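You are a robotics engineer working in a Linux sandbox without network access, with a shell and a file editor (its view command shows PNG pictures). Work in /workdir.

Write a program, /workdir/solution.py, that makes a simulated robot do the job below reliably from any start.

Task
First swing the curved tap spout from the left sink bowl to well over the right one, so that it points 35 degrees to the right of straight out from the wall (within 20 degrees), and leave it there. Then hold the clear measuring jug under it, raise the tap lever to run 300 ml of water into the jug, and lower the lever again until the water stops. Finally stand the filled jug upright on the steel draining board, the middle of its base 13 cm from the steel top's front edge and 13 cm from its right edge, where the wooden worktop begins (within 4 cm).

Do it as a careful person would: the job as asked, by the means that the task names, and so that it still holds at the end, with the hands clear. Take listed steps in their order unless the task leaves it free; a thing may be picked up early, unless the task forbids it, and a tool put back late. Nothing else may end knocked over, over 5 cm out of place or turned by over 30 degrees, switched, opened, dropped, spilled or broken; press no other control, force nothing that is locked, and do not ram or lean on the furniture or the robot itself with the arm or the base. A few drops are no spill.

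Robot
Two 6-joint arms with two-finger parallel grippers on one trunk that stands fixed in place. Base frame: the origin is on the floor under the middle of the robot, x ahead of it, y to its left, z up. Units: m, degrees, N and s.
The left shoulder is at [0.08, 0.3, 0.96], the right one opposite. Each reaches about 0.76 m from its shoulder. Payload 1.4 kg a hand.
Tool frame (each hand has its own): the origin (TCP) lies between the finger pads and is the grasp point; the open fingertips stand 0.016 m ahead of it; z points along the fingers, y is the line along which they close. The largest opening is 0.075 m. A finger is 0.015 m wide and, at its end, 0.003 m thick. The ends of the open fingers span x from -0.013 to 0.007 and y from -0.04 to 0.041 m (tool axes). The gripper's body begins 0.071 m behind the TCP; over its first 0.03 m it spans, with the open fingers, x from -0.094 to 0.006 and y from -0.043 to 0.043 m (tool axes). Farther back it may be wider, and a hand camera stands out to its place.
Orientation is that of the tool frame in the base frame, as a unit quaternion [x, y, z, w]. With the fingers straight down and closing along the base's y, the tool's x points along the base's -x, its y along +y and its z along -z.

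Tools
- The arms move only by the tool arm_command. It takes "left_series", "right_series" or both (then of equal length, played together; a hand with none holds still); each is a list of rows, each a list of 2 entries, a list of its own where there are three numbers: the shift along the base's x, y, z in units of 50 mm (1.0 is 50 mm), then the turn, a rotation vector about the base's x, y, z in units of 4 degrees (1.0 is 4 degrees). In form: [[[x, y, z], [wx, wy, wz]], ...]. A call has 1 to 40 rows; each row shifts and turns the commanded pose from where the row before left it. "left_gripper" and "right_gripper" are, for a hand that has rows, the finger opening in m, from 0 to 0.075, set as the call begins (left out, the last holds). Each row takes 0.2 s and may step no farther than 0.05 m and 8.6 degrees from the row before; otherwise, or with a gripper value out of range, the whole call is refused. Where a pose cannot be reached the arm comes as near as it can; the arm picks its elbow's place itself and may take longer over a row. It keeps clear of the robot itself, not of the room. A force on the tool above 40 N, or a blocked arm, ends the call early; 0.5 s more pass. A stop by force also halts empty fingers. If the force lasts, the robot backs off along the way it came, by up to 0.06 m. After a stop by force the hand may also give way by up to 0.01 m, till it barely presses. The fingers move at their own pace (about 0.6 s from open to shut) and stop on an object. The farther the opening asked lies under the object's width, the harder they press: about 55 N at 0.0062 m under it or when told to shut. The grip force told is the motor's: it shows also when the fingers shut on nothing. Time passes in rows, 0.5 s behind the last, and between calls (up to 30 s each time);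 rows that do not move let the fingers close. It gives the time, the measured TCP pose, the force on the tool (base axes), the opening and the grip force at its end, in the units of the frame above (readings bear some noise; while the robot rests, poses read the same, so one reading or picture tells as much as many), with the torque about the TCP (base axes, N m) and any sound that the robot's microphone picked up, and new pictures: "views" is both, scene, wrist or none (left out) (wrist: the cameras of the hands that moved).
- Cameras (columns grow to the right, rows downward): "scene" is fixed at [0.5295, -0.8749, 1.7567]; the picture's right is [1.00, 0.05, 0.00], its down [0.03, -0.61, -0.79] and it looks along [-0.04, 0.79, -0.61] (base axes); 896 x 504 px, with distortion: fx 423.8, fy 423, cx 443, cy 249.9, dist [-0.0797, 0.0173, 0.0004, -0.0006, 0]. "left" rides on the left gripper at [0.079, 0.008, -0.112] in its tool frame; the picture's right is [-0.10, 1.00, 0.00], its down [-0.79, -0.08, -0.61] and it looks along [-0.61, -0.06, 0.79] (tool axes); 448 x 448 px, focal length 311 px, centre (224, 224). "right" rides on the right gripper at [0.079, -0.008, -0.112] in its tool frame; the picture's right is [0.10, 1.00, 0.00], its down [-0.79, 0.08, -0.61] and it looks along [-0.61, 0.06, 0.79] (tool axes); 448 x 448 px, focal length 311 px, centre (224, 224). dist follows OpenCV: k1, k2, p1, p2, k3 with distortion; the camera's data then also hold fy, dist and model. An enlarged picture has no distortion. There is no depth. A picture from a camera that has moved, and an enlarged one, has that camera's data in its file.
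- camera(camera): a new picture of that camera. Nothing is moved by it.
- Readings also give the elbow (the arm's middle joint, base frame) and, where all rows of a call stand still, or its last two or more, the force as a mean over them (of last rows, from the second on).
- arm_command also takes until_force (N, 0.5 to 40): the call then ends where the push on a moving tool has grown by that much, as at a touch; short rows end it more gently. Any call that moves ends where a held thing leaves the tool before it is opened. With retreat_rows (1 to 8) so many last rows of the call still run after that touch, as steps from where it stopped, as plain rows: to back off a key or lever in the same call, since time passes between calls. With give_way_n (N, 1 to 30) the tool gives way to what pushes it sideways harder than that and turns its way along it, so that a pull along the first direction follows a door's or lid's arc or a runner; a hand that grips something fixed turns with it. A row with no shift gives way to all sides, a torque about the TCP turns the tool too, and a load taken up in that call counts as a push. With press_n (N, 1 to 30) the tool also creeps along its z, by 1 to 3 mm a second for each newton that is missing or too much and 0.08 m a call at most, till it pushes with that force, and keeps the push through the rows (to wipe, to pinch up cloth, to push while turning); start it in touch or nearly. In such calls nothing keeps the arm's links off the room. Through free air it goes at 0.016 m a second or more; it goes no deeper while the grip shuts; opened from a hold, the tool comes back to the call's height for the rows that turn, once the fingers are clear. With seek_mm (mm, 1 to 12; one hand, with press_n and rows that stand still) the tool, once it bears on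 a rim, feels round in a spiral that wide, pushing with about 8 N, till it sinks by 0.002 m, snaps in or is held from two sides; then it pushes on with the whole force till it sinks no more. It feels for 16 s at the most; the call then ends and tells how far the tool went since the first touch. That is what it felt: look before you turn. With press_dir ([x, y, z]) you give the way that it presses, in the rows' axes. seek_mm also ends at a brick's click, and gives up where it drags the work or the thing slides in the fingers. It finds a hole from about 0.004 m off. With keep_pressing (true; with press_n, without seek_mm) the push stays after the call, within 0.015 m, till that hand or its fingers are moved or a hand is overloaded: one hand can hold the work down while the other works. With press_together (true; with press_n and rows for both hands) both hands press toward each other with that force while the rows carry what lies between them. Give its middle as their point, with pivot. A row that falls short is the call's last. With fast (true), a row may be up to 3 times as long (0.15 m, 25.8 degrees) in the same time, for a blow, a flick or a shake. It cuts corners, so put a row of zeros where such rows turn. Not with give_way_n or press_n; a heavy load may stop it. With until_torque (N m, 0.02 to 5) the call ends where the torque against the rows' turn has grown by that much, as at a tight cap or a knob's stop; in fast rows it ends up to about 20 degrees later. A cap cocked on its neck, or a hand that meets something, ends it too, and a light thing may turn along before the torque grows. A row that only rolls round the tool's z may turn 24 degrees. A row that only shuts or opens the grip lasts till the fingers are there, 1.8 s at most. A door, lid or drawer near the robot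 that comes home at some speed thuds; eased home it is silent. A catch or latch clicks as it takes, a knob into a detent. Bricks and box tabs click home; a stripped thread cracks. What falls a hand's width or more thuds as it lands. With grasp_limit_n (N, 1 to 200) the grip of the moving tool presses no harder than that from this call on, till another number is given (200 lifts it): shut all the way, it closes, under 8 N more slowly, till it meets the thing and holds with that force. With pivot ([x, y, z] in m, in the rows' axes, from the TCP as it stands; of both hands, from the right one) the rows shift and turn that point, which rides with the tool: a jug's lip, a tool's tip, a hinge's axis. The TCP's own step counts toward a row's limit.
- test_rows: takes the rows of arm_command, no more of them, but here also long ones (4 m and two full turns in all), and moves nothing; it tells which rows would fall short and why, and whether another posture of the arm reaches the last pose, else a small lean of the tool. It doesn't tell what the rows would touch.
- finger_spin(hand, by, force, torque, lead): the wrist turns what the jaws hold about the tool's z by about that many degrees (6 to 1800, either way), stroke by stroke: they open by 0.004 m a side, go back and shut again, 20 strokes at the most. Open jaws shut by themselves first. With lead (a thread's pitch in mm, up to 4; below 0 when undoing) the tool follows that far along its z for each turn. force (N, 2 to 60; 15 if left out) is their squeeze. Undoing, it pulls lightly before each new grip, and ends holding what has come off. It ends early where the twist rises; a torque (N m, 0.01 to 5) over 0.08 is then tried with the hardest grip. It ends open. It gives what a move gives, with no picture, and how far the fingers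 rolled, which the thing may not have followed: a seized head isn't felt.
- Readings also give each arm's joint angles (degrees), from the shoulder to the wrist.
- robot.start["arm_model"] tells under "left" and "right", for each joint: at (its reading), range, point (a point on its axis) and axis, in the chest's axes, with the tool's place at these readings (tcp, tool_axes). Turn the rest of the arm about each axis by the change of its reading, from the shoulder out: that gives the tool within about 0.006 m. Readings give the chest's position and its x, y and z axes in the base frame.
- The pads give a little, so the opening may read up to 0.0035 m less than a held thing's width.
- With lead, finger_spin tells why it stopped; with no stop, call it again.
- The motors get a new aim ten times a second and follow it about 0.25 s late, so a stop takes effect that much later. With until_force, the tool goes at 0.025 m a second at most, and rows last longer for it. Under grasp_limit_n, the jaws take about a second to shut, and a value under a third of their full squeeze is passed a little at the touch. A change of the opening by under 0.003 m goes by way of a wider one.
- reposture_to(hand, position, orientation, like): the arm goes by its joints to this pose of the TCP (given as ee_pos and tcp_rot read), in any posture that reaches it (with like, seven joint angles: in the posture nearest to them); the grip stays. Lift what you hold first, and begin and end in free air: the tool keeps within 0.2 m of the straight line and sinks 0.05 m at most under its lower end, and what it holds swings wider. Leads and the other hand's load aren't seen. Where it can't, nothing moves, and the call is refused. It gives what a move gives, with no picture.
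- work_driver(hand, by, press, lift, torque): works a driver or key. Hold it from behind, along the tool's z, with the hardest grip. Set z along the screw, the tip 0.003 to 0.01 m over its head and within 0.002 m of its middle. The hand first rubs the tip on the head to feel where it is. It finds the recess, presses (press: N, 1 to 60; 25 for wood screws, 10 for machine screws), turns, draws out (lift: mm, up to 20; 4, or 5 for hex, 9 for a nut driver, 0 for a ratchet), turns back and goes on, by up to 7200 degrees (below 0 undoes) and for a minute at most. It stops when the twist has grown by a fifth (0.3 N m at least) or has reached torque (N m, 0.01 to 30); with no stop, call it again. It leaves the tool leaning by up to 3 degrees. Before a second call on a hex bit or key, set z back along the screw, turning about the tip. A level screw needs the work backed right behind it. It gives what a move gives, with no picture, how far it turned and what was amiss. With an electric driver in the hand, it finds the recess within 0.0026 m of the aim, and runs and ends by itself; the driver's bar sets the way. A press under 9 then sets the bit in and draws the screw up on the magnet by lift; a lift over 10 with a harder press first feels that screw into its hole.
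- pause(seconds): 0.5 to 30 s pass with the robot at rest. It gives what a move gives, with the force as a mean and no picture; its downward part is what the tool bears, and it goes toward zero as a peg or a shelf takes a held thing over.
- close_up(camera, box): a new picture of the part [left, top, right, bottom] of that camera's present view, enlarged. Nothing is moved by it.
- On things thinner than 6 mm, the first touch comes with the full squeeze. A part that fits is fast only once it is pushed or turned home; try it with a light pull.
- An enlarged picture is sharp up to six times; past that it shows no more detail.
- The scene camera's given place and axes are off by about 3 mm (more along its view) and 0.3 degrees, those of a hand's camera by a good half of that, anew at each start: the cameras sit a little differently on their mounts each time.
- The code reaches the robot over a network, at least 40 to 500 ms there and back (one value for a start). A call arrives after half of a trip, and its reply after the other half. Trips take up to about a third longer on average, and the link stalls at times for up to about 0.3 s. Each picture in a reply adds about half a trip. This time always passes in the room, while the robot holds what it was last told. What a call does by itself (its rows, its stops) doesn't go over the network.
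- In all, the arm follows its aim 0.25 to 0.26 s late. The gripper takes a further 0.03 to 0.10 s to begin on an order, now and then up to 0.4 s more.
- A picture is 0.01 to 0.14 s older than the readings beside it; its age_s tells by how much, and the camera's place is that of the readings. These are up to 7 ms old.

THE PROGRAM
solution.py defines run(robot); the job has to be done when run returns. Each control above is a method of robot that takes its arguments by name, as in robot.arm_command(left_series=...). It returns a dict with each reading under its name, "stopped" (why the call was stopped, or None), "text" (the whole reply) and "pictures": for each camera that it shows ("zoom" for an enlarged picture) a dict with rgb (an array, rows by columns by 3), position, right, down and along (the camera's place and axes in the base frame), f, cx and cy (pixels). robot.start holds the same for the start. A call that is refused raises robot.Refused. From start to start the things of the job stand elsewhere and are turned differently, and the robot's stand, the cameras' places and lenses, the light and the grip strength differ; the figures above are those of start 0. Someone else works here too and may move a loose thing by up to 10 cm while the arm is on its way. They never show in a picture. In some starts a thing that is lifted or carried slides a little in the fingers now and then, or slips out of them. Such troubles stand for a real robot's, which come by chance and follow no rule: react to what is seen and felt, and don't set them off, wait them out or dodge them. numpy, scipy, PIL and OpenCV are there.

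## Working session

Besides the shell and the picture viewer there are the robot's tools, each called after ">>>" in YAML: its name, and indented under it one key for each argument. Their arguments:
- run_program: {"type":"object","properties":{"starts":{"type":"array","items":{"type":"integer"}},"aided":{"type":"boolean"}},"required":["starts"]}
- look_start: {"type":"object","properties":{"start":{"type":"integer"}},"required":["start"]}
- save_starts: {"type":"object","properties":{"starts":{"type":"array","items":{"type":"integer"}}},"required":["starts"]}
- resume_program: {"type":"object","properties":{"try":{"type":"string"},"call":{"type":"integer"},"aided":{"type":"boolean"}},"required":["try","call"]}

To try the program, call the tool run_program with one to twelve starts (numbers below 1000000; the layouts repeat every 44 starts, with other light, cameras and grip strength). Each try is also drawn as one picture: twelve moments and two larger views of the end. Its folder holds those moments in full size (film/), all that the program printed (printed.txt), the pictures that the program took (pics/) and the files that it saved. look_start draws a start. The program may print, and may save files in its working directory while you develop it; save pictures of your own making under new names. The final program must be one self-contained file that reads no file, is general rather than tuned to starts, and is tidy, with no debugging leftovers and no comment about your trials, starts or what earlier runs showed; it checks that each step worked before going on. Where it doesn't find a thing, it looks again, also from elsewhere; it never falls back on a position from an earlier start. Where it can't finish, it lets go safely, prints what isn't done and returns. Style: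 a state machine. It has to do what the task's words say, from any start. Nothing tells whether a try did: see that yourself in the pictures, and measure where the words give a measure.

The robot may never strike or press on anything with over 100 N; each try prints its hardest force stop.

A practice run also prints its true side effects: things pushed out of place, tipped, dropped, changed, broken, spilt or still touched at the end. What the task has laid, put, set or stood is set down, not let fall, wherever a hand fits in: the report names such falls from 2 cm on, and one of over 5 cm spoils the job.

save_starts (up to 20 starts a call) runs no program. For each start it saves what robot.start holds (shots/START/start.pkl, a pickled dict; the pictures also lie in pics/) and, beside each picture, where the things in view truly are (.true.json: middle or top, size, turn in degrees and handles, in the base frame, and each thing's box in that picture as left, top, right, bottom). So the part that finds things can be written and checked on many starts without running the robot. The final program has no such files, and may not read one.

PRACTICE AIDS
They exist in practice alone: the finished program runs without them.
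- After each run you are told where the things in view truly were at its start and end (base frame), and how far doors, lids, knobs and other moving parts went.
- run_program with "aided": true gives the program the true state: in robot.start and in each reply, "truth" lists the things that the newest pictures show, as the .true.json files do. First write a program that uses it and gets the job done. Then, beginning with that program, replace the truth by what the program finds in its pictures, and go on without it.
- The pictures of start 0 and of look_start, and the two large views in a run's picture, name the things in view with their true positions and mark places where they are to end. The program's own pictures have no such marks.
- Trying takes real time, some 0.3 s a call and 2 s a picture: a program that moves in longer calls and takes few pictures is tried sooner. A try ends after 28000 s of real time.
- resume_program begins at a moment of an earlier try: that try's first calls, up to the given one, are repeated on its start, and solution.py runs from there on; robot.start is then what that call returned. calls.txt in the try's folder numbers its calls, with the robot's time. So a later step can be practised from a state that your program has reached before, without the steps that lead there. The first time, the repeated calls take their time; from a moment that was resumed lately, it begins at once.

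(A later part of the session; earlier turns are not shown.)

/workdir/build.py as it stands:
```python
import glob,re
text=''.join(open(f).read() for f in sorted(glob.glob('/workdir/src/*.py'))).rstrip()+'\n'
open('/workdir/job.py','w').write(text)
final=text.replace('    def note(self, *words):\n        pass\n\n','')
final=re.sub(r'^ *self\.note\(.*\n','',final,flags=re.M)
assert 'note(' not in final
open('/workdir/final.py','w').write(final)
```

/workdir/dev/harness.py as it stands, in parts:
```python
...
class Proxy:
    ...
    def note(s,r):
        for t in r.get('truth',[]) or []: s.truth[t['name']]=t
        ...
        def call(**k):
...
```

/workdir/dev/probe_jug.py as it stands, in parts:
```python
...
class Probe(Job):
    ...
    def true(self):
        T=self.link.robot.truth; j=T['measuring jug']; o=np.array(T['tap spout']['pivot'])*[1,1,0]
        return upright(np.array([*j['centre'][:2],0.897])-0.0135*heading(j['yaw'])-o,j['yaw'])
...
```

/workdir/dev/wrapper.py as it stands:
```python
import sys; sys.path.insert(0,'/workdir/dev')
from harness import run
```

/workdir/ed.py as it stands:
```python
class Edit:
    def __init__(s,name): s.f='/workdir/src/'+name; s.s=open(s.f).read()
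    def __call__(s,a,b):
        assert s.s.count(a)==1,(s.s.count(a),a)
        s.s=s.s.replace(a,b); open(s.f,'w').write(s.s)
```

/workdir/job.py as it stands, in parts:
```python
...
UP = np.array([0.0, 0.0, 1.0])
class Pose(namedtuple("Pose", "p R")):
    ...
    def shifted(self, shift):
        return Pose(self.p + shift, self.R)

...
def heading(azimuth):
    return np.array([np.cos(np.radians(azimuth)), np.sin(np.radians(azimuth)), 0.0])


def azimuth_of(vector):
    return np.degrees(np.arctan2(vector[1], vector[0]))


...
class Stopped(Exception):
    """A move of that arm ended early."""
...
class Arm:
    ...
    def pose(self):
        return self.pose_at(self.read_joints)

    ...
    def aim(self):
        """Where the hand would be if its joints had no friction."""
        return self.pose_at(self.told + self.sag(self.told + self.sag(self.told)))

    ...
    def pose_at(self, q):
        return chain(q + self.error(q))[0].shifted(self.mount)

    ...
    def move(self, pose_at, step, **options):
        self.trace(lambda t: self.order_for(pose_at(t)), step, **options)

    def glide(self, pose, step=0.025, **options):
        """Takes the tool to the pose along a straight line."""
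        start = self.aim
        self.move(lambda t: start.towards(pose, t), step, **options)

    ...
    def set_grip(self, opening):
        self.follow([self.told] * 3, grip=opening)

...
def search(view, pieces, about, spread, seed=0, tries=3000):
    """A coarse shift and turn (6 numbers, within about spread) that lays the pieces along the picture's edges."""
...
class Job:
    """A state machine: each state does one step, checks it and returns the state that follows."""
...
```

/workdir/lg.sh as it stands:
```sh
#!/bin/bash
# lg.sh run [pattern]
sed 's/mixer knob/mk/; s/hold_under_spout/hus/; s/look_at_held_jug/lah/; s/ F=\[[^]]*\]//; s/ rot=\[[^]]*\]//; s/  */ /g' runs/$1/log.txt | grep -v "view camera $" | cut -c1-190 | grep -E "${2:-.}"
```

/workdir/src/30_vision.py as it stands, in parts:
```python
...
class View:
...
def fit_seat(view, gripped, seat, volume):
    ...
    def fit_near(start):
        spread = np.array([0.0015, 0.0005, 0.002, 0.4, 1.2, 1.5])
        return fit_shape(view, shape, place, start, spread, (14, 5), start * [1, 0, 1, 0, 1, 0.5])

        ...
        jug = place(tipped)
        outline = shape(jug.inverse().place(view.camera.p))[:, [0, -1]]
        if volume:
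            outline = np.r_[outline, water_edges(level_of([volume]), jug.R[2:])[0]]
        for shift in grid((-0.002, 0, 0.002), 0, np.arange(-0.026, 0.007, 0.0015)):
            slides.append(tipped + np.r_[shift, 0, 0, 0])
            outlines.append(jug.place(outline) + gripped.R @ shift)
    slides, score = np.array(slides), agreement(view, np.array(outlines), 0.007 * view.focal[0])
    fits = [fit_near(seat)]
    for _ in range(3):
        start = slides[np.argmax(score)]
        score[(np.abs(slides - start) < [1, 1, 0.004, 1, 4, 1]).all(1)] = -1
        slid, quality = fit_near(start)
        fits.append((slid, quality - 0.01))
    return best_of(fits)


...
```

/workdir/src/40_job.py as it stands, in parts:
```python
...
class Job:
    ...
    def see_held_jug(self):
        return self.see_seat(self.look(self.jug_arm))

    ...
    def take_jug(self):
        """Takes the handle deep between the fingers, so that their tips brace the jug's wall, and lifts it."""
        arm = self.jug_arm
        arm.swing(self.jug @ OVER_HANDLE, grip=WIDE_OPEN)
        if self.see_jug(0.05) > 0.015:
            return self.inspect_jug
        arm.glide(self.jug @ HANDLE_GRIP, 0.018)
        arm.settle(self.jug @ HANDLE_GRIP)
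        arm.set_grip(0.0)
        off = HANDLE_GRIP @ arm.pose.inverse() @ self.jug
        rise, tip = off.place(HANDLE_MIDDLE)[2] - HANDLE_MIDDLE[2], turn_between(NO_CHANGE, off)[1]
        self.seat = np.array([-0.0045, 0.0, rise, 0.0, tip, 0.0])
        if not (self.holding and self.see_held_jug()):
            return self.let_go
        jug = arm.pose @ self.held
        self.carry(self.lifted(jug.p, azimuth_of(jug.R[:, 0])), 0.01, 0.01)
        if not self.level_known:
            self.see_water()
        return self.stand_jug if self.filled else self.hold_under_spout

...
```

```bash
cd /workdir; python3 - <<'E'
from ed import Edit
rep=Edit('30_vision.py')
rep("""    fits = [fit_near(seat)]
    for _ in range(3):""","""    fits = [fit_near(seat)]
    for _ in range(8):""")
rep=Edit('40_job.py')
rep("""            self.see_held_jug()
            if not self.well_held:
                return self.stand_jug""","""            if not (self.see_held_jug() and self.well_held):
                return self.stand_jug""")
E
python3 build.py
grep -h -i -o "stopped in[^{]*" runs/*/log.txt | sed 's/[0-9.]\+/N/g' | sort | uniq -c | sort -rn | head; sed -n 1,200p runs/045_start49/log.txt | cut -c1-110 | grep -n "take_jug\|hold_under" | head -20
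```

```text
     45 stopped in row N (right hand): the arm was blocked; the commanded pose is now the measured one 
     45 stopped in row N (right hand)': 'the arm was blocked; the commanded pose is now the measured one'}
     23 stopped in row N (left hand): the arm was blocked; the commanded pose is now the measured one 
     23 stopped in row N (left hand)': 'the arm was blocked; the commanded pose is now the measured one'}
     13 stopped in row N (left hand): the force on the tool passed its limit at N N (the readings are from after the stop); the commanded pose is now the measured one 
     13 stopped in row N (left hand)': 'the force on the tool passed its limit at N N (the readings are from after the stop); the commanded pose is now the measured one'}
      3 stopped in row N (left hand): the arm was blocked (hand on something outside); the commanded pose is now the measured one 
      3 stopped in row N (left hand)': 'the arm was blocked (hand on something outside); the commanded pose is now the measured one'}
      2 stopped in row N (left hand): the held thing left the tool; the commanded pose is now the measured one 
      2 stopped in row N (left hand)': 'the held thing left the tool; the commanded pose is now the measured one'}
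33:#22 t=53.0 take_jug/swing r at=[-0.431 -0.425  1.065] err=[-2  0  3] dq=[-0.4 -0.5  0.6  0.6] F=[0.4, -1.1, 2.
34:#23 take_jug/see_jug/look/view camera TRUE jug [-0.34  -0.505] yaw 137.0 tilt 0 foot 0.897 spout 35.4 lever 0.
36:#24 take_jug/see_jug/view close_up TRUE jug [-0.34  -0.505] yaw 137.0 tilt 0 foot 0.897 spout 35.4 lever 0.0 m
38:#25 t=60.4 take_jug/glide r at=[-0.386 -0.461  0.981] err=[0 1 3] dq=[-0.4 -0.5  1.   0.6] F=[0.2, -0.3, 1.8] 
39:#26 t=62.1 take_jug/set_grip r at=[-0.386 -0.462  0.98 ] err=[0 0 2] dq=[-0.3 -0.2  0.3  0.2] F=[-0.7, 1.0, 1.
40:#27 take_jug/see_held_jug/look/view camera TRUE jug [-0.335 -0.51 ] yaw 137.0 tilt 0 foot 0.897 spout 35.4 lev
43:#28 t=65.4 take_jug/carry/glide r at=[-0.384 -0.462  1.014] err=[ -5   2 -17] dq=[0.9 1.  1.6 0.1] F=[0.5, 0.3
44:#29 hold_under_spout/see_held_jug/look/view camera TRUE jug [-0.334 -0.509] yaw 137.0 tilt 2 foot 0.925 spout 
48:#30 t=72.6 hold_under_spout/carry/glide r at=[-0.306 -0.174  1.026] err=[ -7  -5 -18] dq=[-0.   1.2  2.3 -0.6]
49:#31 hold_under_spout/see_held_jug/look/view camera TRUE jug [-0.247 -0.156] yaw -158.0 tilt 15 foot 0.89 spout
53:#32 t=78.0 hold_under_spout/carry/glide r at=[-0.184 -0.118  1.008] err=[ -7  -1 -17] dq=[ 0.2  0.9  2.3 -0.5]
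54:#33 t=79.1 hold_under_spout/carry/settle r at=[-0.183 -0.12   1.002] err=[ -7  -2 -16] dq=[ 0.   1.1  2.  -0.4
55:#34 hold_under_spout/see_held_jug/look/view camera TRUE jug [-0.126 -0.099] yaw -157.0 tilt 15 foot 0.867 spou
109:#70 t=161.9 take_jug/swing r at=[-0.442 -0.462  1.065] err=[-2  0  3] dq=[-0.5 -0.2  0.5  0.1] F=[0.2, -0.6, 1
110:#71 take_jug/see_jug/look/view camera TRUE jug [-0.359 -0.548] yaw 133.0 tilt 0 foot 0.897 spout 35.4 lever -0
112:#72 take_jug/see_jug/view close_up TRUE jug [-0.359 -0.548] yaw 133.0 tilt 0 foot 0.897 spout 35.4 lever -0.0 
114:#73 t=169.1 take_jug/glide r at=[-0.403 -0.502  0.981] err=[1 0 3] dq=[-0.1 -0.6  0.5  0.1] F=[0.4, 0.3, 2.1] 
115:#74 t=170.8 take_jug/set_grip r at=[-0.403 -0.502  0.981] err=[2 0 3] dq=[-0.  -0.5  0.4  0.2] F=[-1.2, -0.4, 
116:#75 take_jug/see_held_jug/look/view camera TRUE jug [-0.354 -0.553] yaw 133.0 tilt 0 foot 0.897 spout 35.4 lev
119:#76 t=174.2 take_jug/carry/glide r at=[-0.401 -0.503  1.013] err=[ -7   3 -25] dq=[1.1 1.5 2.6 0.8] F=[0.5, 0.
```

```bash
cd /workdir; cat > dev/faults.py <<'E'
# practice only: opens the fingers on purpose, to exercise the recovery paths
from harness import *
import harness,re
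MODES={}
class Faulty(Job):
    done=False
    def drop(s,back):
        arm=s.jug_arm; s.done=True; s.note('FAULT',s.mode)
        arm.set_grip(0.04); s.link.call('pause',seconds=0.6)
        if back: arm.glide(arm.aim.shifted(0.07*UP-0.04*heading(azimuth_of(arm.pose.R[:,2]))))
        arm.set_grip(0.0); s.link.call('camera',camera='scene')
        raise Stopped(arm)
    def carry(s,jug,step=0.02,within=None,via=None):
        super().carry(jug,step,within,via); caller=sys._getframe(1).f_code.co_name
        if s.done: return
        if s.mode in 'AB' and caller=='take_jug': s.drop(s.mode=='A')
        if s.mode in 'DF' and caller=='stand_jug': s.drop(s.mode=='F')
        if s.mode=='E' and caller=='hold_under_spout': s.drop(False)
    def turn_jug(s):
        arm=s.jug_arm; move=arm.move
        def faulty(pose_at,step,**o):
            if pose_at.__name__=='lifted' and s.mode=='C' and not s.done:
                move(lambda t:pose_at(t/2),step); s.drop(False)
            move(pose_at,step,**o)
        arm.move=faulty
        try: return Job.turn_jug(s)
        finally: del arm.move
def run(robot):
    m=re.search(r'start(\d+)',os.getcwd()); print(os.getcwd())
    Faulty.mode=MODES.get(int(m[1]) if m else 0,'B'); harness.run(robot,Faulty)
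E
python3 sm.py 044 045 | grep -v "^ " | cut -c1-60
```

```text
044_start44 n94 turns 1 takes 1 jugq 0.17-0.21 seatq 0.16 z-
044_start46 n78 turns 0 takes 1 jugq 0.24-0.25 seatq 0.19 z-
044_start47 n93 turns 1 takes 1 jugq 0.19-0.23 seatq 0.17 z-
044_start48 n90 turns 1 takes 1 jugq 0.22-0.24 seatq 0.17 z-
044_start49 n205 turns 0 takes 4 jugq 0.20-0.23 seatq 0.08 z
044_start51 n81 turns 0 takes 1 jugq 0.22-0.24 seatq 0.14 z-
044_start52 n79 turns 0 takes 1 jugq 0.23-0.25 seatq 0.19 z-
044_start53 n103 turns 2 takes 1 jugq 0.21-0.23 seatq 0.16 z
044_start54 n103 turns 2 takes 1 jugq 0.21-0.22 seatq 0.17 z
044_start55 n113 turns 1 takes 1 jugq 0.21-0.23 seatq 0.18 z
044_start57 n92 turns 1 takes 1 jugq 0.22-0.24 seatq 0.19 z-
044_start58 n76 turns 0 takes 1 jugq 0.19-0.21 seatq 0.18 z0
045_start49 n123 turns 0 takes 2 jugq 0.19-0.23 seatq 0.06 z
045_start59 n91 turns 1 takes 1 jugq 0.17-0.20 seatq 0.13 z-
045_start60 n106 turns 2 takes 1 jugq 0.20-0.24 seatq 0.18 z
045_start61 n85 turns 0 takes 1 jugq 0.11-0.24 seatq 0.20 z-
045_start62 n75 turns 0 takes 1 jugq 0.21-0.23 seatq 0.17 z-
045_start63 n105 turns 2 takes 1 jugq 0.22-0.24 seatq 0.18 z
045_start64 n76 turns 0 takes 1 jugq 0.21-0.21 seatq 0.14 z-
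045_start66 n112 turns 2 takes 1 jugq 0.09-0.23 seatq 0.19 z
```

```bash
cd /workdir; ls shots | tr '\n' ' '; ls shots/2 shots/2/pics; python3 - <<'E'
s=open('dev/faults.py').read()
s=s[:s.index('def run(robot):')]+'''def run(robot):
    import json
    c=[t['centre'] for t in robot.start['truth'] if t['name']=='measuring jug'][0]
    def centre(n):
        T=json.load(open(f'/workdir/shots/{n}/pics/000_scene.true.json')); T=T if isinstance(T,list) else T['things']
        return np.array([t['centre'] for t in T if t['name']=='measuring jug'][0])
    Faulty.mode=MODES[min(MODES,key=lambda n:np.linalg.norm(centre(n)-c))]; print('fault',Faulty.mode); harness.run(robot,Faulty)
'''
s=s.replace("MODES={}","MODES={2:'A',7:'B',3:'C',8:'D',14:'E',18:'F',5:'-'}")
open('dev/faults.py','w').write(s)
E
head -c 400 shots/2/pics/*scene.true.json; sed 's/from harness/from faults/' dev/wrapper.py > solution.py
```

```text
0 1 10 11 12 13 14 15 16 17 18 19 2 20 21 22 23 24 25 26 27 28 29 3 30 31 32 33 34 35 36 37 38 39 4 40 41 42 43 44 45 46 47 48 49 5 50 51 52 53 54 55 56 57 58 59 6 7 8 9 shots/2:
pics
start.pkl

shots/2/pics:
000_left.json
000_left.png
000_left.true.json
000_right.json
000_right.png
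000_right.true.json
000_scene.json
000_scene.png
000_scene.true.json
{"time_s": 0.0, "things": [{"name": "tap spout", "centre": [0.753, 0.114, 1.173], "handles": [[0.706, 0.161, 1.234]], "moves": "turns", "axis": [0.0, 0.0, 1.0], "pivot": [0.79, 0.077, 0.99], "now": -45.0, "shut_open": [35.0, -45.0], "box": [426, 141, 485, 223]}, {"name": "measuring jug", "centre": [0.528, -0.5, 0.969], "size": [0.173, 0.12, 0.145], "yaw": 136.0, "tilt": 0, "foot_top_z": [0.897, 1.
```

>>> run_program:
  starts: [46,51,47,52,58,62,49]
  aided: true

```text
start 46: the program ran to its end; ended at 207 s after 94 calls; force stops 0; side effects: none; picture: runs/049_start46/film.png
truly, at the start (base frame, m): tap spout middle [0.753, 0.114, 1.173], turned to -45.0 degrees (shut 35.0, open -45.0); measuring jug middle [0.528, -0.5, 0.969], turned 136.0 degrees; steel draining board top [0.515, -0.42, 0.897], turned -90.0 degrees; power button middle [0.331, -0.614, 0.79], slid to -0.0 (shut 0.0, open 0.002)
truly, at the end (base frame, m): tap spout middle [0.747, 0.049, 1.173], turned to 33.5 degrees (shut 35.0, open -45.0); measuring jug middle [0.425, -0.462, 0.969], turned 133.0 degrees; steel draining board top [0.515, -0.42, 0.897], turned -90.0 degrees
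truly, parts that move: tap spout turns from 35 (shut) to -45 (open) degrees: -45 at the start, -45 to 33.5 on the way, 33.5 at the end; power button slides from 0 (shut) to 2 (open) mm: -0 at the start, -0 to -0 on the way, -0 at the end; tap lever turns from 0 (shut) to 32 (open) degrees: 0 at the start, 0 to 19 on the way, -0 at the end; tap mixer knob turns from 0 (shut) to 60 (open) degrees: 0 at the start, -1.7 to 0 on the way, -1.6 at the end
fault A
Done. Water seen in the jug: 301 ml.

start 51: the program ran to its end; ended at 205 s after 99 calls; force stops 0; side effects: none; picture: runs/049_start51/film.png
truly, at the start (base frame, m): tap spout middle [0.753, 0.164, 1.173], turned to -45.0 degrees (shut 35.0, open -45.0); measuring jug middle [0.455, -0.401, 0.969], turned -150.0 degrees; power button middle [0.331, -0.564, 0.79], slid to -0.0 (shut 0.0, open 0.002)
truly, at the end (base frame, m): tap spout middle [0.747, 0.098, 1.173], turned to 34.2 degrees (shut 35.0, open -45.0); measuring jug middle [0.425, -0.414, 0.969], turned 140.0 degrees; steel draining board top [0.515, -0.37, 0.897], turned -90.0 degrees
truly, parts that move: tap spout turns from 35 (shut) to -45 (open) degrees: -45 at the start, -45 to 34.2 on the way, 34.2 at the end; power button slides from 0 (shut) to 2 (open) mm: -0 at the start, -0 to -0 on the way, -0 at the end; tap lever turns from 0 (shut) to 32 (open) degrees: 0 at the start, 0 to 18.5 on the way, -0 at the end; tap mixer knob turns from 0 (shut) to 60 (open) degrees: 0 at the start, -1.3 to 0.1 on the way, -1.2 at the end
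fault B
Done. Water seen in the jug: 295 ml.

start 47: the program ran to its end; ended at 260 s after 129 calls; force stops 0; side effects: none; picture: runs/049_start47/film.png
truly, at the start (base frame, m): tap spout middle [0.753, 0.114, 1.173], turned to -45.0 degrees (shut 35.0, open -45.0); measuring jug middle [0.505, -0.46, 0.969], turned 50.0 degrees; steel draining board top [0.515, -0.42, 0.897], turned -90.0 degrees; power button middle [0.331, -0.614, 0.79], slid to -0.0 (shut 0.0, open 0.002)
truly, at the end (base frame, m): tap spout middle [0.748, 0.048, 1.173], turned to 35.0 degrees (shut 35.0, open -45.0); measuring jug middle [0.42, -0.459, 0.969], turned 132.0 degrees; steel draining board top [0.515, -0.42, 0.897], turned -90.0 degrees
truly, parts that move: tap spout turns from 35 (shut) to -45 (open) degrees: -45 at the start, -45 to 35 on the way, 35 at the end; power button slides from 0 (shut) to 2 (open) mm: -0 at the start, -0 to -0 on the way, -0 at the end; tap lever turns from 0 (shut) to 32 (open) degrees: 0 at the start, 0 to 18.7 on the way, -0 at the end; tap mixer knob turns from 0 (shut) to 60 (open) degrees: 0 at the start, -1 to 0 on the way, -0.6 at the end
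fault C
Done. Water seen in the jug: 294 ml.

start 52: the program ran to its end; ended at 198 s after 97 calls; force stops 0; side effects: none; picture: runs/049_start52/film.png
truly, at the start (base frame, m): tap spout middle [0.753, 0.164, 1.173], turned to -45.0 degrees (shut 35.0, open -45.0); measuring jug middle [0.478, -0.263, 0.969], turned 174.0 degrees; steel draining board top [0.515, -0.37, 0.897], turned -90.0 degrees; power button middle [0.331, -0.564, 0.79], slid to -0.0 (shut 0.0, open 0.002)
truly, at the end (base frame, m): tap spout middle [0.747, 0.099, 1.173], turned to 33.9 degrees (shut 35.0, open -45.0); measuring jug middle [0.425, -0.412, 0.969], turned 140.0 degrees; steel draining board top [0.515, -0.37, 0.897], turned -90.0 degrees
truly, parts that move: tap spout turns from 35 (shut) to -45 (open) degrees: -45 at the start, -45 to 33.9 on the way, 33.9 at the end; power button slides from 0 (shut) to 2 (open) mm: -0 at the start, -0 to -0 on the way, -0 at the end; tap lever turns from 0 (shut) to 32 (open) degrees: 0 at the start, 0 to 18.5 on the way, -0 at the end; tap mixer knob turns from 0 (shut) to 60 (open) degrees: 0 at the start, -1.3 to 0.1 on the way, -1.3 at the end
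fault D
Done. Water seen in the jug: 301 ml.

start 58: the program ran to its end; ended at 112 s after 57 calls; force stops 0; side effects: jug tipped; jug was dropped, not set down; picture: runs/049_start58/film.png
truly, at the start (base frame, m): tap spout middle [0.753, 0.164, 1.173], turned to -45.0 degrees (shut 35.0, open -45.0); measuring jug middle [0.579, -0.37, 0.969], turned 144.0 degrees; steel draining board top [0.515, -0.37, 0.897], turned -90.0 degrees; power button middle [0.331, -0.564, 0.79], slid to -0.0 (shut 0.0, open 0.002)
truly, at the end (base frame, m): tap spout middle [0.747, 0.099, 1.173], turned to 33.6 degrees (shut 35.0, open -45.0); measuring jug middle [0.666, -0.09, 0.786], turned -76.0 degrees; steel draining board top [0.515, -0.37, 0.897], turned -90.0 degrees; tap lever middle [0.79, 0.187, 1.007], turned to 0.0 degrees (shut 0.0, open 32.0); tap mixer knob middle [0.79, 0.193, 0.96], turned to 0.0 degrees (shut 0.0, open 60.0); sponge cloth middle [0.797, -0.271, 0.899]; bottle cap middle [0.863, 0.064, 1.07], turned -43.0 degrees; bottle cap middle [0.895, 0.124, 1.064], turned -52.0 degrees; dish soap bottle middle [0.863, 0.064, 0.987], turned -43.0 degrees; scouring sponge middle [0.857, -0.247, 0.924]
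truly, parts that move: tap spout turns from 35 (shut) to -45 (open) degrees: -45 at the start, -45 to 33.6 on the way, 33.6 at the end; power button slides from 0 (shut) to 2 (open) mm: -0 at the start, -0 to -0 on the way, -0 at the end; tap lever turns from 0 (shut) to 32 (open) degrees: 0 at the start, 0 to 0 on the way, 0 at the end; tap mixer knob turns from 0 (shut) to 60 (open) degrees: 0 at the start, 0 to 0 on the way, 0 at the end
fault E
Can't go on: the jug isn't to be seen on the board.
Not done: running 300 ml into the jug; standing the jug at its place on the board. Water seen in the jug: 0 ml.

start 62: the program ran to its end; ended at 174 s after 78 calls; force stops 0; side effects: measuring jug was let fall 4 cm into its place; picture: runs/049_start62/film.png
truly, at the start (base frame, m): tap spout middle [0.753, 0.164, 1.173], turned to -45.0 degrees (shut 35.0, open -45.0); measuring jug middle [0.447, -0.399, 0.969], turned -169.0 degrees; power button middle [0.331, -0.564, 0.79], slid to -0.0 (shut 0.0, open 0.002)
truly, at the end (base frame, m): tap spout middle [0.748, 0.098, 1.173], turned to 35.0 degrees (shut 35.0, open -45.0); measuring jug middle [0.442, -0.415, 0.969], turned 142.0 degrees; steel draining board top [0.515, -0.37, 0.897], turned -90.0 degrees
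truly, parts that move: tap spout turns from 35 (shut) to -45 (open) degrees: -45 at the start, -45 to 35 on the way, 35 at the end; power button slides from 0 (shut) to 2 (open) mm: -0 at the start, -0 to -0 on the way, -0 at the end; tap lever turns from 0 (shut) to 32 (open) degrees: 0 at the start, 0 to 18.7 on the way, -0 at the end; tap mixer knob turns from 0 (shut) to 60 (open) degrees: 0 at the start, -1.7 to 0 on the way, -1.6 at the end
fault F
Done. Water seen in the jug: 302 ml.

start 49: the program ran to its end; ended at 186 s after 81 calls; force stops 0; side effects: none; picture: runs/049_start49/film.png
truly, at the start (base frame, m): tap spout middle [0.753, 0.114, 1.173], turned to -45.0 degrees (shut 35.0, open -45.0); measuring jug middle [0.44, -0.419, 0.969], turned 137.0 degrees; steel draining board top [0.515, -0.42, 0.897], turned -90.0 degrees; power button middle [0.331, -0.614, 0.79], slid to -0.0 (shut 0.0, open 0.002)
truly, at the end (base frame, m): tap spout middle [0.748, 0.048, 1.173], turned to 35.1 degrees (shut 35.0, open -45.0); measuring jug middle [0.424, -0.463, 0.969], turned 133.0 degrees; steel draining board top [0.515, -0.42, 0.897], turned -90.0 degrees
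truly, parts that move: tap spout turns from 35 (shut) to -45 (open) degrees: -45 at the start, -45 to 35.1 on the way, 35.1 at the end; power button slides from 0 (shut) to 2 (open) mm: -0 at the start, -0 to -0 on the way, -0 at the end; tap lever turns from 0 (shut) to 32 (open) degrees: 0 at the start, 0 to 19 on the way, -0 at the end; tap mixer knob turns from 0 (shut) to 60 (open) degrees: 0 at the start, -1.6 to 0.1 on the way, -1.5 at the end
fault -
Done. Water seen in the jug: 307 ml.
```

```bash
cd /workdir; python3 sm.py 049; ./lg.sh 049_start49 "seat|under|hus" | head -30; echo; for r in 51 52; do ./lg.sh 049_start$r | grep -A32 FAULT | cut -c1-150; echo; done
```

```text
049_start46 n94 turns 0 takes 2 jugq 0.23-0.25 seatq 0.18 z-3 tip-0 tilt12 looks<.16: 0/20 water 100/92 230/230 300/295 301/300 dosed 274
049_start47 n129 turns 1 takes 2 jugq 0.22-0.23 seatq 0.17 z-13 tip-10 tilt21 looks<.16: 0/27 water 90/80 228/222 299/295 294/299 dosed 262
049_start49 n81 turns 0 takes 1 jugq 0.23-0.23 seatq 0.18 z-5 tip-6 tilt18 looks<.16: 0/17 water 101/86 227/230 293/295 313/306 307/313 dosed 273
      #62 leave_lever STOP out of reach, approached as far as the arm can': 'row 1 (row
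049_start51 n99 turns 0 takes 2 jugq 0.24-0.27 seatq 0.11 z-28 tip-9 tilt10 looks<.16: 0/23 water 90/74 212/221 297/297 295/297 dosed 264
049_start52 n97 turns 0 takes 2 jugq 0.22-0.25 seatq 0.12 z-12 tip-16 tilt19 looks<.16: 0/23 water 89/80 214/220 305/302 301/305 dosed 285
049_start58 n57 turns 0 takes 1 jugq 0.05-0.07 seatq 0.18 z2 tip1 tilt86 looks<.16: 0/15 water dosed 0
049_start62 n78 turns 0 takes 1 jugq 0.19-0.22 seatq 0.17 z-7 tip-0 tilt7 looks<.16: 0/16 water 104/92 233/238 301/298 302/301 dosed 274
 > seat 0.2 [-6.3 1.1 -3.6 0.3 0.9 -0. ]
#29 hus/see_held_jug/look/view camera TRUE jug [-0.332 -0.511] yaw 137.0 tilt 1 foot 0.925 spout 35.1 lever 0.0 mk 0.0
 > seat 0.2 [-6.2 0.8 -3.7 0.6 1.3 -0.1]
 > under 471.0 0.4737276050544384
#30 t=71.7 hus/carry/carry/glide r at=[-0.311 -0.175 1.023] err=[ -8 -5 -19] dq=[-0.2 1.4 2.5 -0.4] gap=0.0187 
#31 hus/see_held_jug/look/view camera TRUE jug [-0.248 -0.146] yaw -155.0 tilt 5 foot 0.922 spout 35.1 lever 0.0 mk 0.0
 > seat 0.22 [-7.2 0.1 -3.9 0.1 -2. -1. ]
 > under 142.0 0.1346493410806802
#32 t=77.0 hus/carry/carry/glide r at=[-0.189 -0.119 1.007] err=[ -7 -1 -19] dq=[ 0.2 0.7 2.9 -0.4] gap=0.0187 
#33 t=78.1 hus/carry/carry/settle r at=[-0.187 -0.12 1.001] err=[ -8 0 -18] dq=[ 0.2 0.8 2.6 -0.5] gap=0.0187 
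#34 hus/see_held_jug/look/view camera TRUE jug [-0.125 -0.087] yaw -154.0 tilt 2 foot 0.91 spout 35.1 lever 0.0 mk 0.0
 > seat 0.18 [-8.8 0.7 -4.9 -0. -1.9 -0.8]
 > under 4.0 0.0031686376396066755
 > seat 0.23 [-10.7 0.8 -4.8 0.4 -2.6 -0.1]
 > seat 0.29 [-8.5 1.6 -4.2 0. -2.5 -0. ]
 > seat 0.23 [-9.3 0.8 -4.7 0.1 -2.9 -0.5]
 > seat 0.32 [-8. 1.3 -4.3 0.1 -2.6 -0.2]
 > seat 0.26 [-7.6 0.7 -3.9 0.2 -2.9 -0.3]
 > seat 0.33 [-8.1 1.2 -4.2 0. -2.9 -0.1]
 > seat 0.24 [-9.2 0.5 -3.6 0.1 -3.5 -0.6]
 > seat 0.3 [-9.3 1. -4.1 0.2 -3.5 -0.2]
 > seat 0.24 [-9. 0.5 -3.7 0.4 -4.1 -0.3]
 > seat 0.3 [-8.9 1.1 -3.9 0.2 -4. -0.3]
 > seat 0.23 [-9.7 0.5 -3.8 0.4 -4.4 -0.3]
 > seat 0.2 [-9.1 0.8 -3.8 0.3 -6. -0.2]

 > FAULT B
#29 t=60.2 take_jug/carry/drop/set_grip r at=[-0.374 -0.558 1.015] err=[ -2 -2 -11] dq=[ 0.9 0.4 0.7 -1.1] gap=0.0399 
#30 take_jug/carry/drop pause 
#31 t=62.7 take_jug/carry/drop/set_grip r at=[-0.373 -0.557 1.017] err=[-2 -2 -9] dq=[ 0.9 0.2 0.8 -0.8] gap=0.0216 
#32 take_jug/carry/drop camera TRUE jug [-0.305 -0.513] yaw -148.0 tilt 3 foot 0.894 spout 34.2 lever 0.0 mk 0.0
#33 hus/see_held_jug/look/view camera TRUE jug [-0.305 -0.513] yaw -148.0 tilt 3 foot 0.894 spout 34.2 lever 0.0 mk 0.0
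 > look right 0.23 [ 0. -1. -0.] [ 0.1 0.1 -0.2]
 > seat 0.11 [-12.2 0.3 -27.8 -0.2 -0.9 2.5]
#34 stand_jug/see_held_jug/look/view camera TRUE jug [-0.305 -0.513] yaw -148.0 tilt 3 foot 0.894 spout 34.2 lever 0.0 mk 0.0
 > look right 0.23 [-1. -0. -0.] [ 0.1 0. -0.1]
 > seat 0.13 [-16.2 0.2 -27.9 -0. -8.7 4. ]
#35 t=73.3 stand_jug/carry/carry/glide r at=[-0.418 -0.498 1.04 ] err=[ -4 0 -14] dq=[0.1 1.2 1.7 0.7] gap=0.0216 
#36 t=74.3 stand_jug/carry/carry/glide r at=[-0.419 -0.497 1.042] err=[ -4 0 -13] dq=[0.1 1. 1.7 1.1] gap=0.0216 
#37 stand_jug/see_held_jug/look/view camera TRUE jug [-0.353 -0.554] yaw 138.0 tilt 10 foot 0.921 spout 34.2 lever 0.0 mk 0.0
 > look right 0.38 [0. 0. 1.] [-0.3 0.5 0.2]
 > seat 0.16 [-17.1 -0.6 -25.9 -0.6 -4.6 1.3]
#38 t=76.8 stand_jug/carry/carry/glide r at=[-0.418 -0.496 1.031] err=[-3 1 -8] dq=[ 0.1 0.4 1.3 -0. ] gap=0.0216 
#39 t=79.7 stand_jug/glide r at=[-0.419 -0.496 1.011] err=[0 0 7] dq=[-0.7 -0.6 0.2 -0.4] gap=0.0216 
#40 t=81.7 let_go/set_grip r at=[-0.419 -0.496 1.011] err=[0 0 8] dq=[-0.7 -0.7 0.3 -0.5] gap=0.075 
#41 t=87.0 let_go/glide r at=[-0.446 -0.472 1.06 ] err=[-1 0 -2] dq=[-0.6 1.1 -0.9 -0.5] gap=0.075 
#42 t=89.2 inspect_jug/swing r at=[-0.504 -0.5 1.129] err=[ 1 0 -1] dq=[ 0.3 0.1 -0.1 -0.6] gap=0.075 
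#43 inspect_jug/see_jug/look/view camera TRUE jug [-0.34 -0.554] yaw 140.0 tilt 0 foot 0.897 spout 34.2 lever 0.0 mk 0.0
 > look right 0.36 [-1. 0. -2.] [-0.2 -0.3 0.2]
#44 inspect_jug/see_jug/view close_up TRUE jug [-0.34 -0.554] yaw 140.0 tilt 0 foot 0.897 spout 34.2 lever 0.0 mk 0.0
 > see jug 0.29 [-0.341 -0.553 0.898] 140
#45 t=92.4 take_jug/swing r at=[-0.435 -0.476 1.064] err=[-1 0 2] dq=[-0.5 -0.1 0.2 0.5] gap=0.075 
#46 take_jug/see_jug/look/view camera TRUE jug [-0.34 -0.554] yaw 140.0 tilt 0 foot 0.897 spout 34.2 lever 0.0 mk 0.0
 > look right 0.35 [ 1. -0. 0.] [-0. 0.1 -0. ]
#47 take_jug/see_jug/view close_up TRUE jug [-0.34 -0.554] yaw 140.0 tilt 0 foot 0.897 spout 34.2 lever 0.0 mk 0.0
 > see jug 0.27 [-0.339 -0.553 0.897] 140
#48 t=99.0 take_jug/glide r at=[-0.388 -0.511 0.979] err=[0 1 1] dq=[-0.2 -0.2 0.4 -0. ] gap=0.075 
#49 t=100.6 take_jug/set_grip r at=[-0.388 -0.512 0.98 ] err=[0 0 2] dq=[-0.3 -0. 0.1 0. ] gap=0.0184 
#50 take_jug/see_held_jug/look/view camera TRUE jug [-0.336 -0.557] yaw 140.0 tilt 0 foot 0.897 spout 34.2 lever 0.0 mk 0.0

 > FAULT D
#35 t=72.0 stand_jug/carry/drop/set_grip r at=[-0.403 -0.503 1.046] err=[ 0 2 -5] dq=[ 0.5 -0.4 1.6 -0.2] gap=0.0399 
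#36 stand_jug/carry/drop pause 
#37 t=74.7 stand_jug/carry/drop/set_grip r at=[-0.404 -0.503 1.046] err=[-1 2 -5] dq=[ 0.5 -0.4 1.7 -0.6] gap=0.0002 
#38 stand_jug/carry/drop camera TRUE jug [-0.341 -0.545] yaw 149.0 tilt 0 foot 0.897 spout 33.9 lever 0.0 mk 0.0
#39 t=76.3 let_go/set_grip r at=[-0.403 -0.504 1.05 ] err=[ 0 1 -1] dq=[ 0.1 -0.4 1. -0.4] gap=0.0751 
#40 t=82.2 let_go/glide r at=[-0.441 -0.47 1.062] err=[0 1 0] dq=[-0.1 0.3 -0.3 -0.4] gap=0.0751 
#41 t=84.3 inspect_jug/swing r at=[-0.499 -0.501 1.128] err=[ 3 0 -2] dq=[ 0.7 0. -0.2 -0.8] gap=0.0751 
#42 inspect_jug/see_jug/look/view camera TRUE jug [-0.343 -0.547] yaw 152.0 tilt 0 foot 0.897 spout 33.9 lever 0.0 mk 0.0
 > look right 0.36 [2. 2. 0.] [ 0.5 -0.7 0.1]
#43 inspect_jug/see_jug/view close_up TRUE jug [-0.343 -0.547] yaw 152.0 tilt 0 foot 0.897 spout 33.9 lever 0.0 mk 0.0
 > see jug 0.25 [-0.341 -0.548 0.897] 152
#44 t=87.3 take_jug/swing r at=[-0.445 -0.491 1.063] err=[2 1 1] dq=[ 0.8 -1. 0.8 0.1] gap=0.0751 
#45 take_jug/see_jug/look/view camera TRUE jug [-0.343 -0.547] yaw 152.0 tilt 0 foot 0.897 spout 33.9 lever 0.0 mk 0.0
 > look right 0.31 [-3. 1. -0.] [-0.2 -0. 0.1]
#46 take_jug/see_jug/view close_up TRUE jug [-0.343 -0.547] yaw 152.0 tilt 0 foot 0.897 spout 33.9 lever 0.0 mk 0.0
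 > see jug 0.26 [-0.344 -0.547 0.898] 152
#47 t=93.5 take_jug/glide r at=[-0.4 -0.516 0.981] err=[1 1 3] dq=[-0.1 -0.7 0.7 -0.1] gap=0.0751 
#48 t=95.2 take_jug/set_grip r at=[-0.4 -0.516 0.981] err=[2 1 3] dq=[ 0.1 -0.6 0.3 -0.3] gap=0.0179 
#49 take_jug/see_held_jug/look/view camera TRUE jug [-0.333 -0.549] yaw 152.0 tilt 0 foot 0.897 spout 33.9 lever 0.0 mk 0.0
 > look right 0.32 [ 2. -0. -1.] [0.3 0.1 0.1]
 > seat 0.2 [-6.7 -0.4 -4. 0.2 1.2 -0.9]
#50 t=98.4 take_jug/carry/carry/glide r at=[-0.395 -0.515 1.014] err=[ -5 4 -19] dq=[ 0.8 0.8 2.4 -0.1] gap=0.0179 
#51 hus/see_held_jug/look/view camera TRUE jug [-0.331 -0.548] yaw 152.0 tilt 1 foot 0.926 spout 33.9 lever 0.0 mk 0.0
 > look right 0.32 [ 1. 0. -1.] [ 0.1 0.1 -0. ]
 > seat 0.21 [-6.6 -0.4 -4.2 0.2 1.3 -1.3]
 > under 502.0 0.5069467377002427
#52 t=104.7 hus/carry/carry/glide r at=[-0.299 -0.19 1.024] err=[ -4 -5 -18] dq=[ 0.4 0.6 2.7 -0.4] gap=0.0179 
#53 hus/see_held_jug/look/view camera TRUE jug [-0.237 -0.156] yaw -151.0 tilt 5 foot 0.927 spout 33.9 lever 0.0 mk 0.0
 > look right 0.21 [ 1. -1. -0.] [-0.4 -0. -0.4]
 > seat 0.24 [-8.7 -0.7 -5.8 -0.4 -2.5 -0.1]
 > under 137.0 0.12989982606928924
#54 t=109.8 hus/carry/carry/glide r at=[-0.183 -0.131 1.01 ] err=[ -5 -3 -19] dq=[ 0.3 0.7 2.6 -0.1] gap=0.0179 
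```

View /workdir/runs/049_start58/film.png

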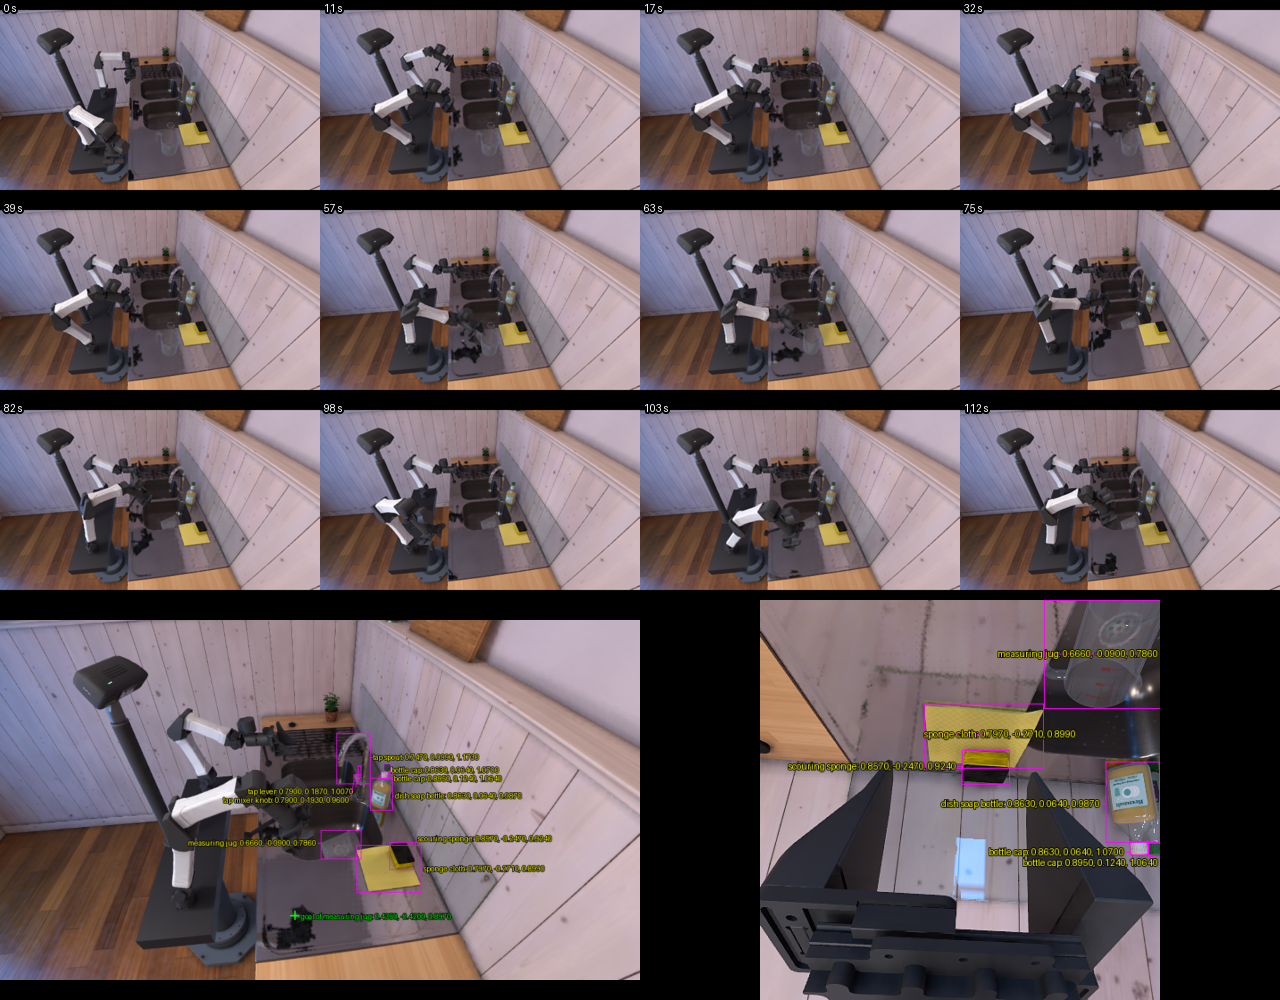

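```bash
cd /workdir; ls -d runs/04[123]*; for r in runs/04[123]*; do echo $r; ./lg.sh ${r#runs/} "lever|pin|look left" | grep -v "^#[0-9]* \(insp\|take\|hus\|stand\|seek\|turn\|place\|check\)" | cut -c1-175 | head -34; done
```

```text
runs/041_start1
runs/041_start45
runs/042_start1
runs/043_start1
runs/043_start89
runs/041_start1
 > look left 0.27 [-19. -6. 28.] [-3.4 -8.4 1.3] [-7.8 -0.8 -3.9]
 > look left 0.36 [-0. 1. 1.] [-0.2 0. 0.1]
#9 swing_spout/look/view camera TRUE jug [-0.324 -0.543] yaw 77.0 tilt 0 foot 0.897 spout -45.0 lever 0.0 mk 0.0
 > look left 0.32 [-0. -2. -1.] [-0.2 0.1 -0.1]
 > look left 0.33 [0. 0. 0.] [ 0.1 -0.2 -0. ]
#63 t=137.4 grip_lever/swing l at=[-0.247 0.028 1.099] err=[ 0 -2 4] dq=[-0.6 -0.3 0.8 -0.4] gap=0.0501 
#64 t=139.6 grip_lever/glide l at=[-0.169 0.037 1.053] err=[-3 -2 -2] dq=[-0.6 0.6 0.8 -0.5] gap=0.0501 
#65 grip_lever/look/view camera TRUE jug [-0.137 -0.101] yaw -139.0 tilt 3 foot 0.886 spout 33.1 lever 0.0 mk 0.0
 > look left 0.35 [-0. -2. -1.] [-0. 0.2 0. ]
#66 t=142.5 grip_lever/glide l at=[-0.079 0.047 1.031] err=[-1 -2 6] dq=[-0.8 0.4 0.2 -0.2] gap=0.0501 
#67 grip_lever/look/view camera TRUE jug [-0.137 -0.101] yaw -139.0 tilt 3 foot 0.885 spout 33.1 lever 0.0 mk 0.0
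 > look left 0.32 [-0. -0. -1.] [0. 0.1 0. ]
#68 t=150.1 grip_lever/glide l at=[-0.016 0.055 1.023] err=[ 0 -1 9] dq=[-0.5 -0.7 0.8 -0.2] gap=0.0501 
#69 grip_lever/look/view camera TRUE jug [-0.137 -0.101] yaw -139.0 tilt 2 foot 0.885 spout 33.1 lever 0.0 mk 0.0
 > look left 0.29 [-2. 1. -1.] [ 0.1 0.3 -0. ]
#70 t=151.7 grip_lever/settle l at=[-0.017 0.057 1.015] err=[ 0 -1 11] dq=[-0.7 -0.3 0.3 -0.2] gap=0.0501 
 > pin [ 1.9 -0.1 16.9]
#71 t=152.9 leave_lever/set_grip l at=[-0.017 0.057 1.015] err=[ 0 -1 11] dq=[-0.7 -0.4 0.5 -0.4] gap=0.0501 
#72 t=159.7 leave_lever/glide l at=[-0.075 0.049 1.014] err=[ 1 0 -10] dq=[ 1. -0.6 0.8 -0. ] gap=0.0501 
#73 t=163.3 leave_lever/glide l at=[-0.243 0.03 1.096] err=[4 0 2] dq=[ 0.7 -0.8 -0.3 -0. ] gap=0.0501 
#74 t=168.0 leave_lever/swing l at=[-0.403 0.028 1.156] err=[ 3 -1 -4] dq=[ 0.4 0.5 -0.6 0. ] gap=0.0501 
runs/041_start45
 > look left 0.26 [-15. -4. 29.] [-3.3 -8.3 1.4] [-7.8 -0.7 -3.9]
 > look left 0.36 [-2. -1. -0.] [-0.3 -0.1 -0. ]
#9 swing_spout/look/view camera TRUE jug [-0.395 -0.521] yaw 79.0 tilt 0 foot 0.897 spout -45.0 lever 0.0 mk 0.0
 > look left 0.31 [-0. -0. -1.] [-0.3 0.1 -0.1]
 > look left 0.33 [-0. -0. 2.] [ 0.2 -0. 0.1]
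#64 t=131.5 grip_lever/swing l at=[-0.246 0.026 1.1 ] err=[ 0 -3 5] dq=[-0.6 -0.4 0.9 -0.1] gap=0.0501 
#65 t=133.6 grip_lever/glide l at=[-0.169 0.036 1.054] err=[-3 -3 -1] dq=[-0.7 0.5 1. -0.1] gap=0.0501 
#66 grip_lever/look/view camera TRUE jug [-0.14 -0.098] yaw -139.0 tilt 2 foot 0.888 spout 33.5 lever 0.0 mk 0.0
 > look left 0.34 [ 1. -1. -1.] [-0.1 0.1 -0. ]
#67 t=136.2 grip_lever/glide l at=[-0.079 0.047 1.031] err=[-2 -2 7] dq=[-1. 0.6 0. -0.1] gap=0.0501 
#68 grip_lever/look/view camera TRUE jug [-0.14 -0.098] yaw -139.0 tilt 2 foot 0.887 spout 33.5 lever 0.0 mk 0.0
 > look left 0.31 [-0. 0. -1.] [0. 0.1 0. ]
#69 t=143.4 grip_lever/glide l at=[-0.017 0.056 1.023] err=[-1 -1 9] dq=[-1. 0.5 -0.1 -0.2] gap=0.0501 
#70 grip_lever/look/view camera TRUE jug [-0.14 -0.099] yaw -139.0 tilt 2 foot 0.887 spout 33.5 lever 0.0 mk 0.0
 > look left 0.28 [-0. 1. -0.] [ 0.1 0.1 -0. ]
#71 t=144.8 grip_lever/settle l at=[-0.017 0.057 1.015] err=[ 0 0 11] dq=[-0.9 -0.1 0.3 -0.4] gap=0.0501 
 > pin [ 2.4 -0.9 16.7]
#72 t=146.0 leave_lever/set_grip l at=[-0.017 0.057 1.015] err=[ 0 0 11] dq=[-0.9 -0.1 0.3 -0.4] gap=0.0501 
#73 t=153.2 leave_lever/glide l at=[-0.076 0.05 1.015] err=[ 1 1 -9] dq=[ 0.8 -0.3 0.5 -0.2] gap=0.0501 
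#74 t=156.7 leave_lever/glide l at=[-0.243 0.029 1.096] err=[4 0 2] dq=[ 0.7 -0.7 -0.7 -0.1] gap=0.0501 
#75 t=161.5 leave_lever/swing l at=[-0.404 0.028 1.159] err=[ 2 0 -5] dq=[ 0.1 1. -0.8 -0.4] gap=0.0501 
runs/042_start1
 > look left 0.27 [-19. -7. 29.] [-3.4 -8.4 1.3] [-7.8 -0.9 -3.9]
runs/043_start1
 > look left 0.27 [-19. -7. 31.] [-3.4 -8.3 1.3] [-7.7 -0.8 -3.8]
 > look left 0.37 [-2. 0. -1.] [-0.2 -0. 0.2]
#9 swing_spout/look/view camera TRUE jug [-0.324 -0.543] yaw 77.0 tilt 0 foot 0.897 spout -45.0 lever 0.0 mk 0.0
 > look left 0.32 [ 1. -1. -1.] [-0.3 0.1 -0.3]
 > look left 0.34 [ 0. -0. 1.] [ 0.1 -0.1 0. ]
 > look left 0.3 [ 1. -0. -1.] [ 0.1 0.2 -0. ]
 > look left 0.28 [-1. 0. -1.] [-0. 0.1 -0. ]
 > look left 0.3 [-1. -0. -1.] [0. 0. 0.1]
 > look left 0.37 [1. 1. 2.] [-0.1 -0.4 0.3]
 > look left 0.31 [ 2. -1. -1.] [ 0. 0.2 -0.3]
 > look left 0.29 [-0. -0. -1.] [-0. 0.1 0. ]
 > look left 0.36 [-2. -1. 1.] [-0.2 -0.3 -0.1]
 > look left 0.31 [ 1. 3. -1.] [-0. 0.2 0.2]
 > look left 0.3 [ 1. 1. -1.] [ 0.1 0.1 -0. ]
 > look left 0.29 [ 0. -0. -0.] [-0. 0.1 0.1]
runs/043_start89
 > look left 0.25 [-20. -3. 28.] [-3.5 -8.6 1.4] [-7.9 -0.8 -4. ]
 > look left 0.34 [-2. 0. -1.] [-0.1 0. 0.2]
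#9 swing_spout/look/view camera TRUE jug [-0.324 -0.543] yaw 77.0 tilt 0 foot 0.897 spout -45.0 lever 0.0 mk 0.0
 > look left 0.31 [ 1. -1. -2.] [-0.3 0.1 -0.2]
 > look left 0.32 [-1. -0. 1.] [ 0.2 -0.2 0. ]
 > look left 0.28 [ 1. -2. -2.] [-0.2 0.2 0.2]
 > look left 0.29 [ 0. 1. -0.] [ 0.1 0.2 -0.2]
 > look left 0.29 [-1. 1. -1.] [0.1 0.1 0. ]
#26 t=60.9 seek_jug/turn_lever l at=[-0.02 0.061 1.01 ] err=[ 1 -7 7] dq=[-0.2 0.4 -2. -0.8] gap=0.009 
#28 t=63.0 seek_jug/turn_lever l at=[-0.02 0.057 1.01 ] err=[0 0 6] dq=[-0.6 -0.1 0.5 0.3] gap=0.0085 
#30 t=64.6 seek_jug/turn_lever l at=[-0.02 0.06 1.004] err=[ 0 -11 3] dq=[-0.5 1.6 -2.7 -1. ] gap=0.0 stopped in row 4 (left hand): the held thing left the tool; the commanded
 > look left 0.35 [-1. 1. 2.] [ 0.1 -0.4 0.3]
 > look left 0.27 [ 2. -1. -2.] [-0.2 0.2 -0.3]
 > look left 0.27 [ 1. 0. -0.] [-0.1 0.2 -0. ]
 > look left 0.34 [-2. -1. 1.] [-0.1 -0.3 -0.1]
 > look left 0.3 [ 0. 2. -3.] [0. 0.4 0.3]
 > look left 0.26 [-1. -1. -1.] [-0.1 0.1 0.1]
 > look left 0.22 [ 1. 0. -0.] [-0. -0. 0.1]
 > look left 0.26 [ 3. -0. 2.] [ 0. -0.2 -0.1]
 > look left 0.24 [-2. -2. -2.] [-0.1 0.2 -0. ]
 > look left 0.22 [-1. -2. -1.] [ 0. 0.1 -0.1]
 > look left 0.26 [-1. -1. 0.] [0. 0.1 0. ]
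 > look left 0.24 [-1. 1. -1.] [ 0.1 0.1 -0.2]
 > look left 0.24 [-0. -1. -1.] [-0.1 0. -0. ]
```

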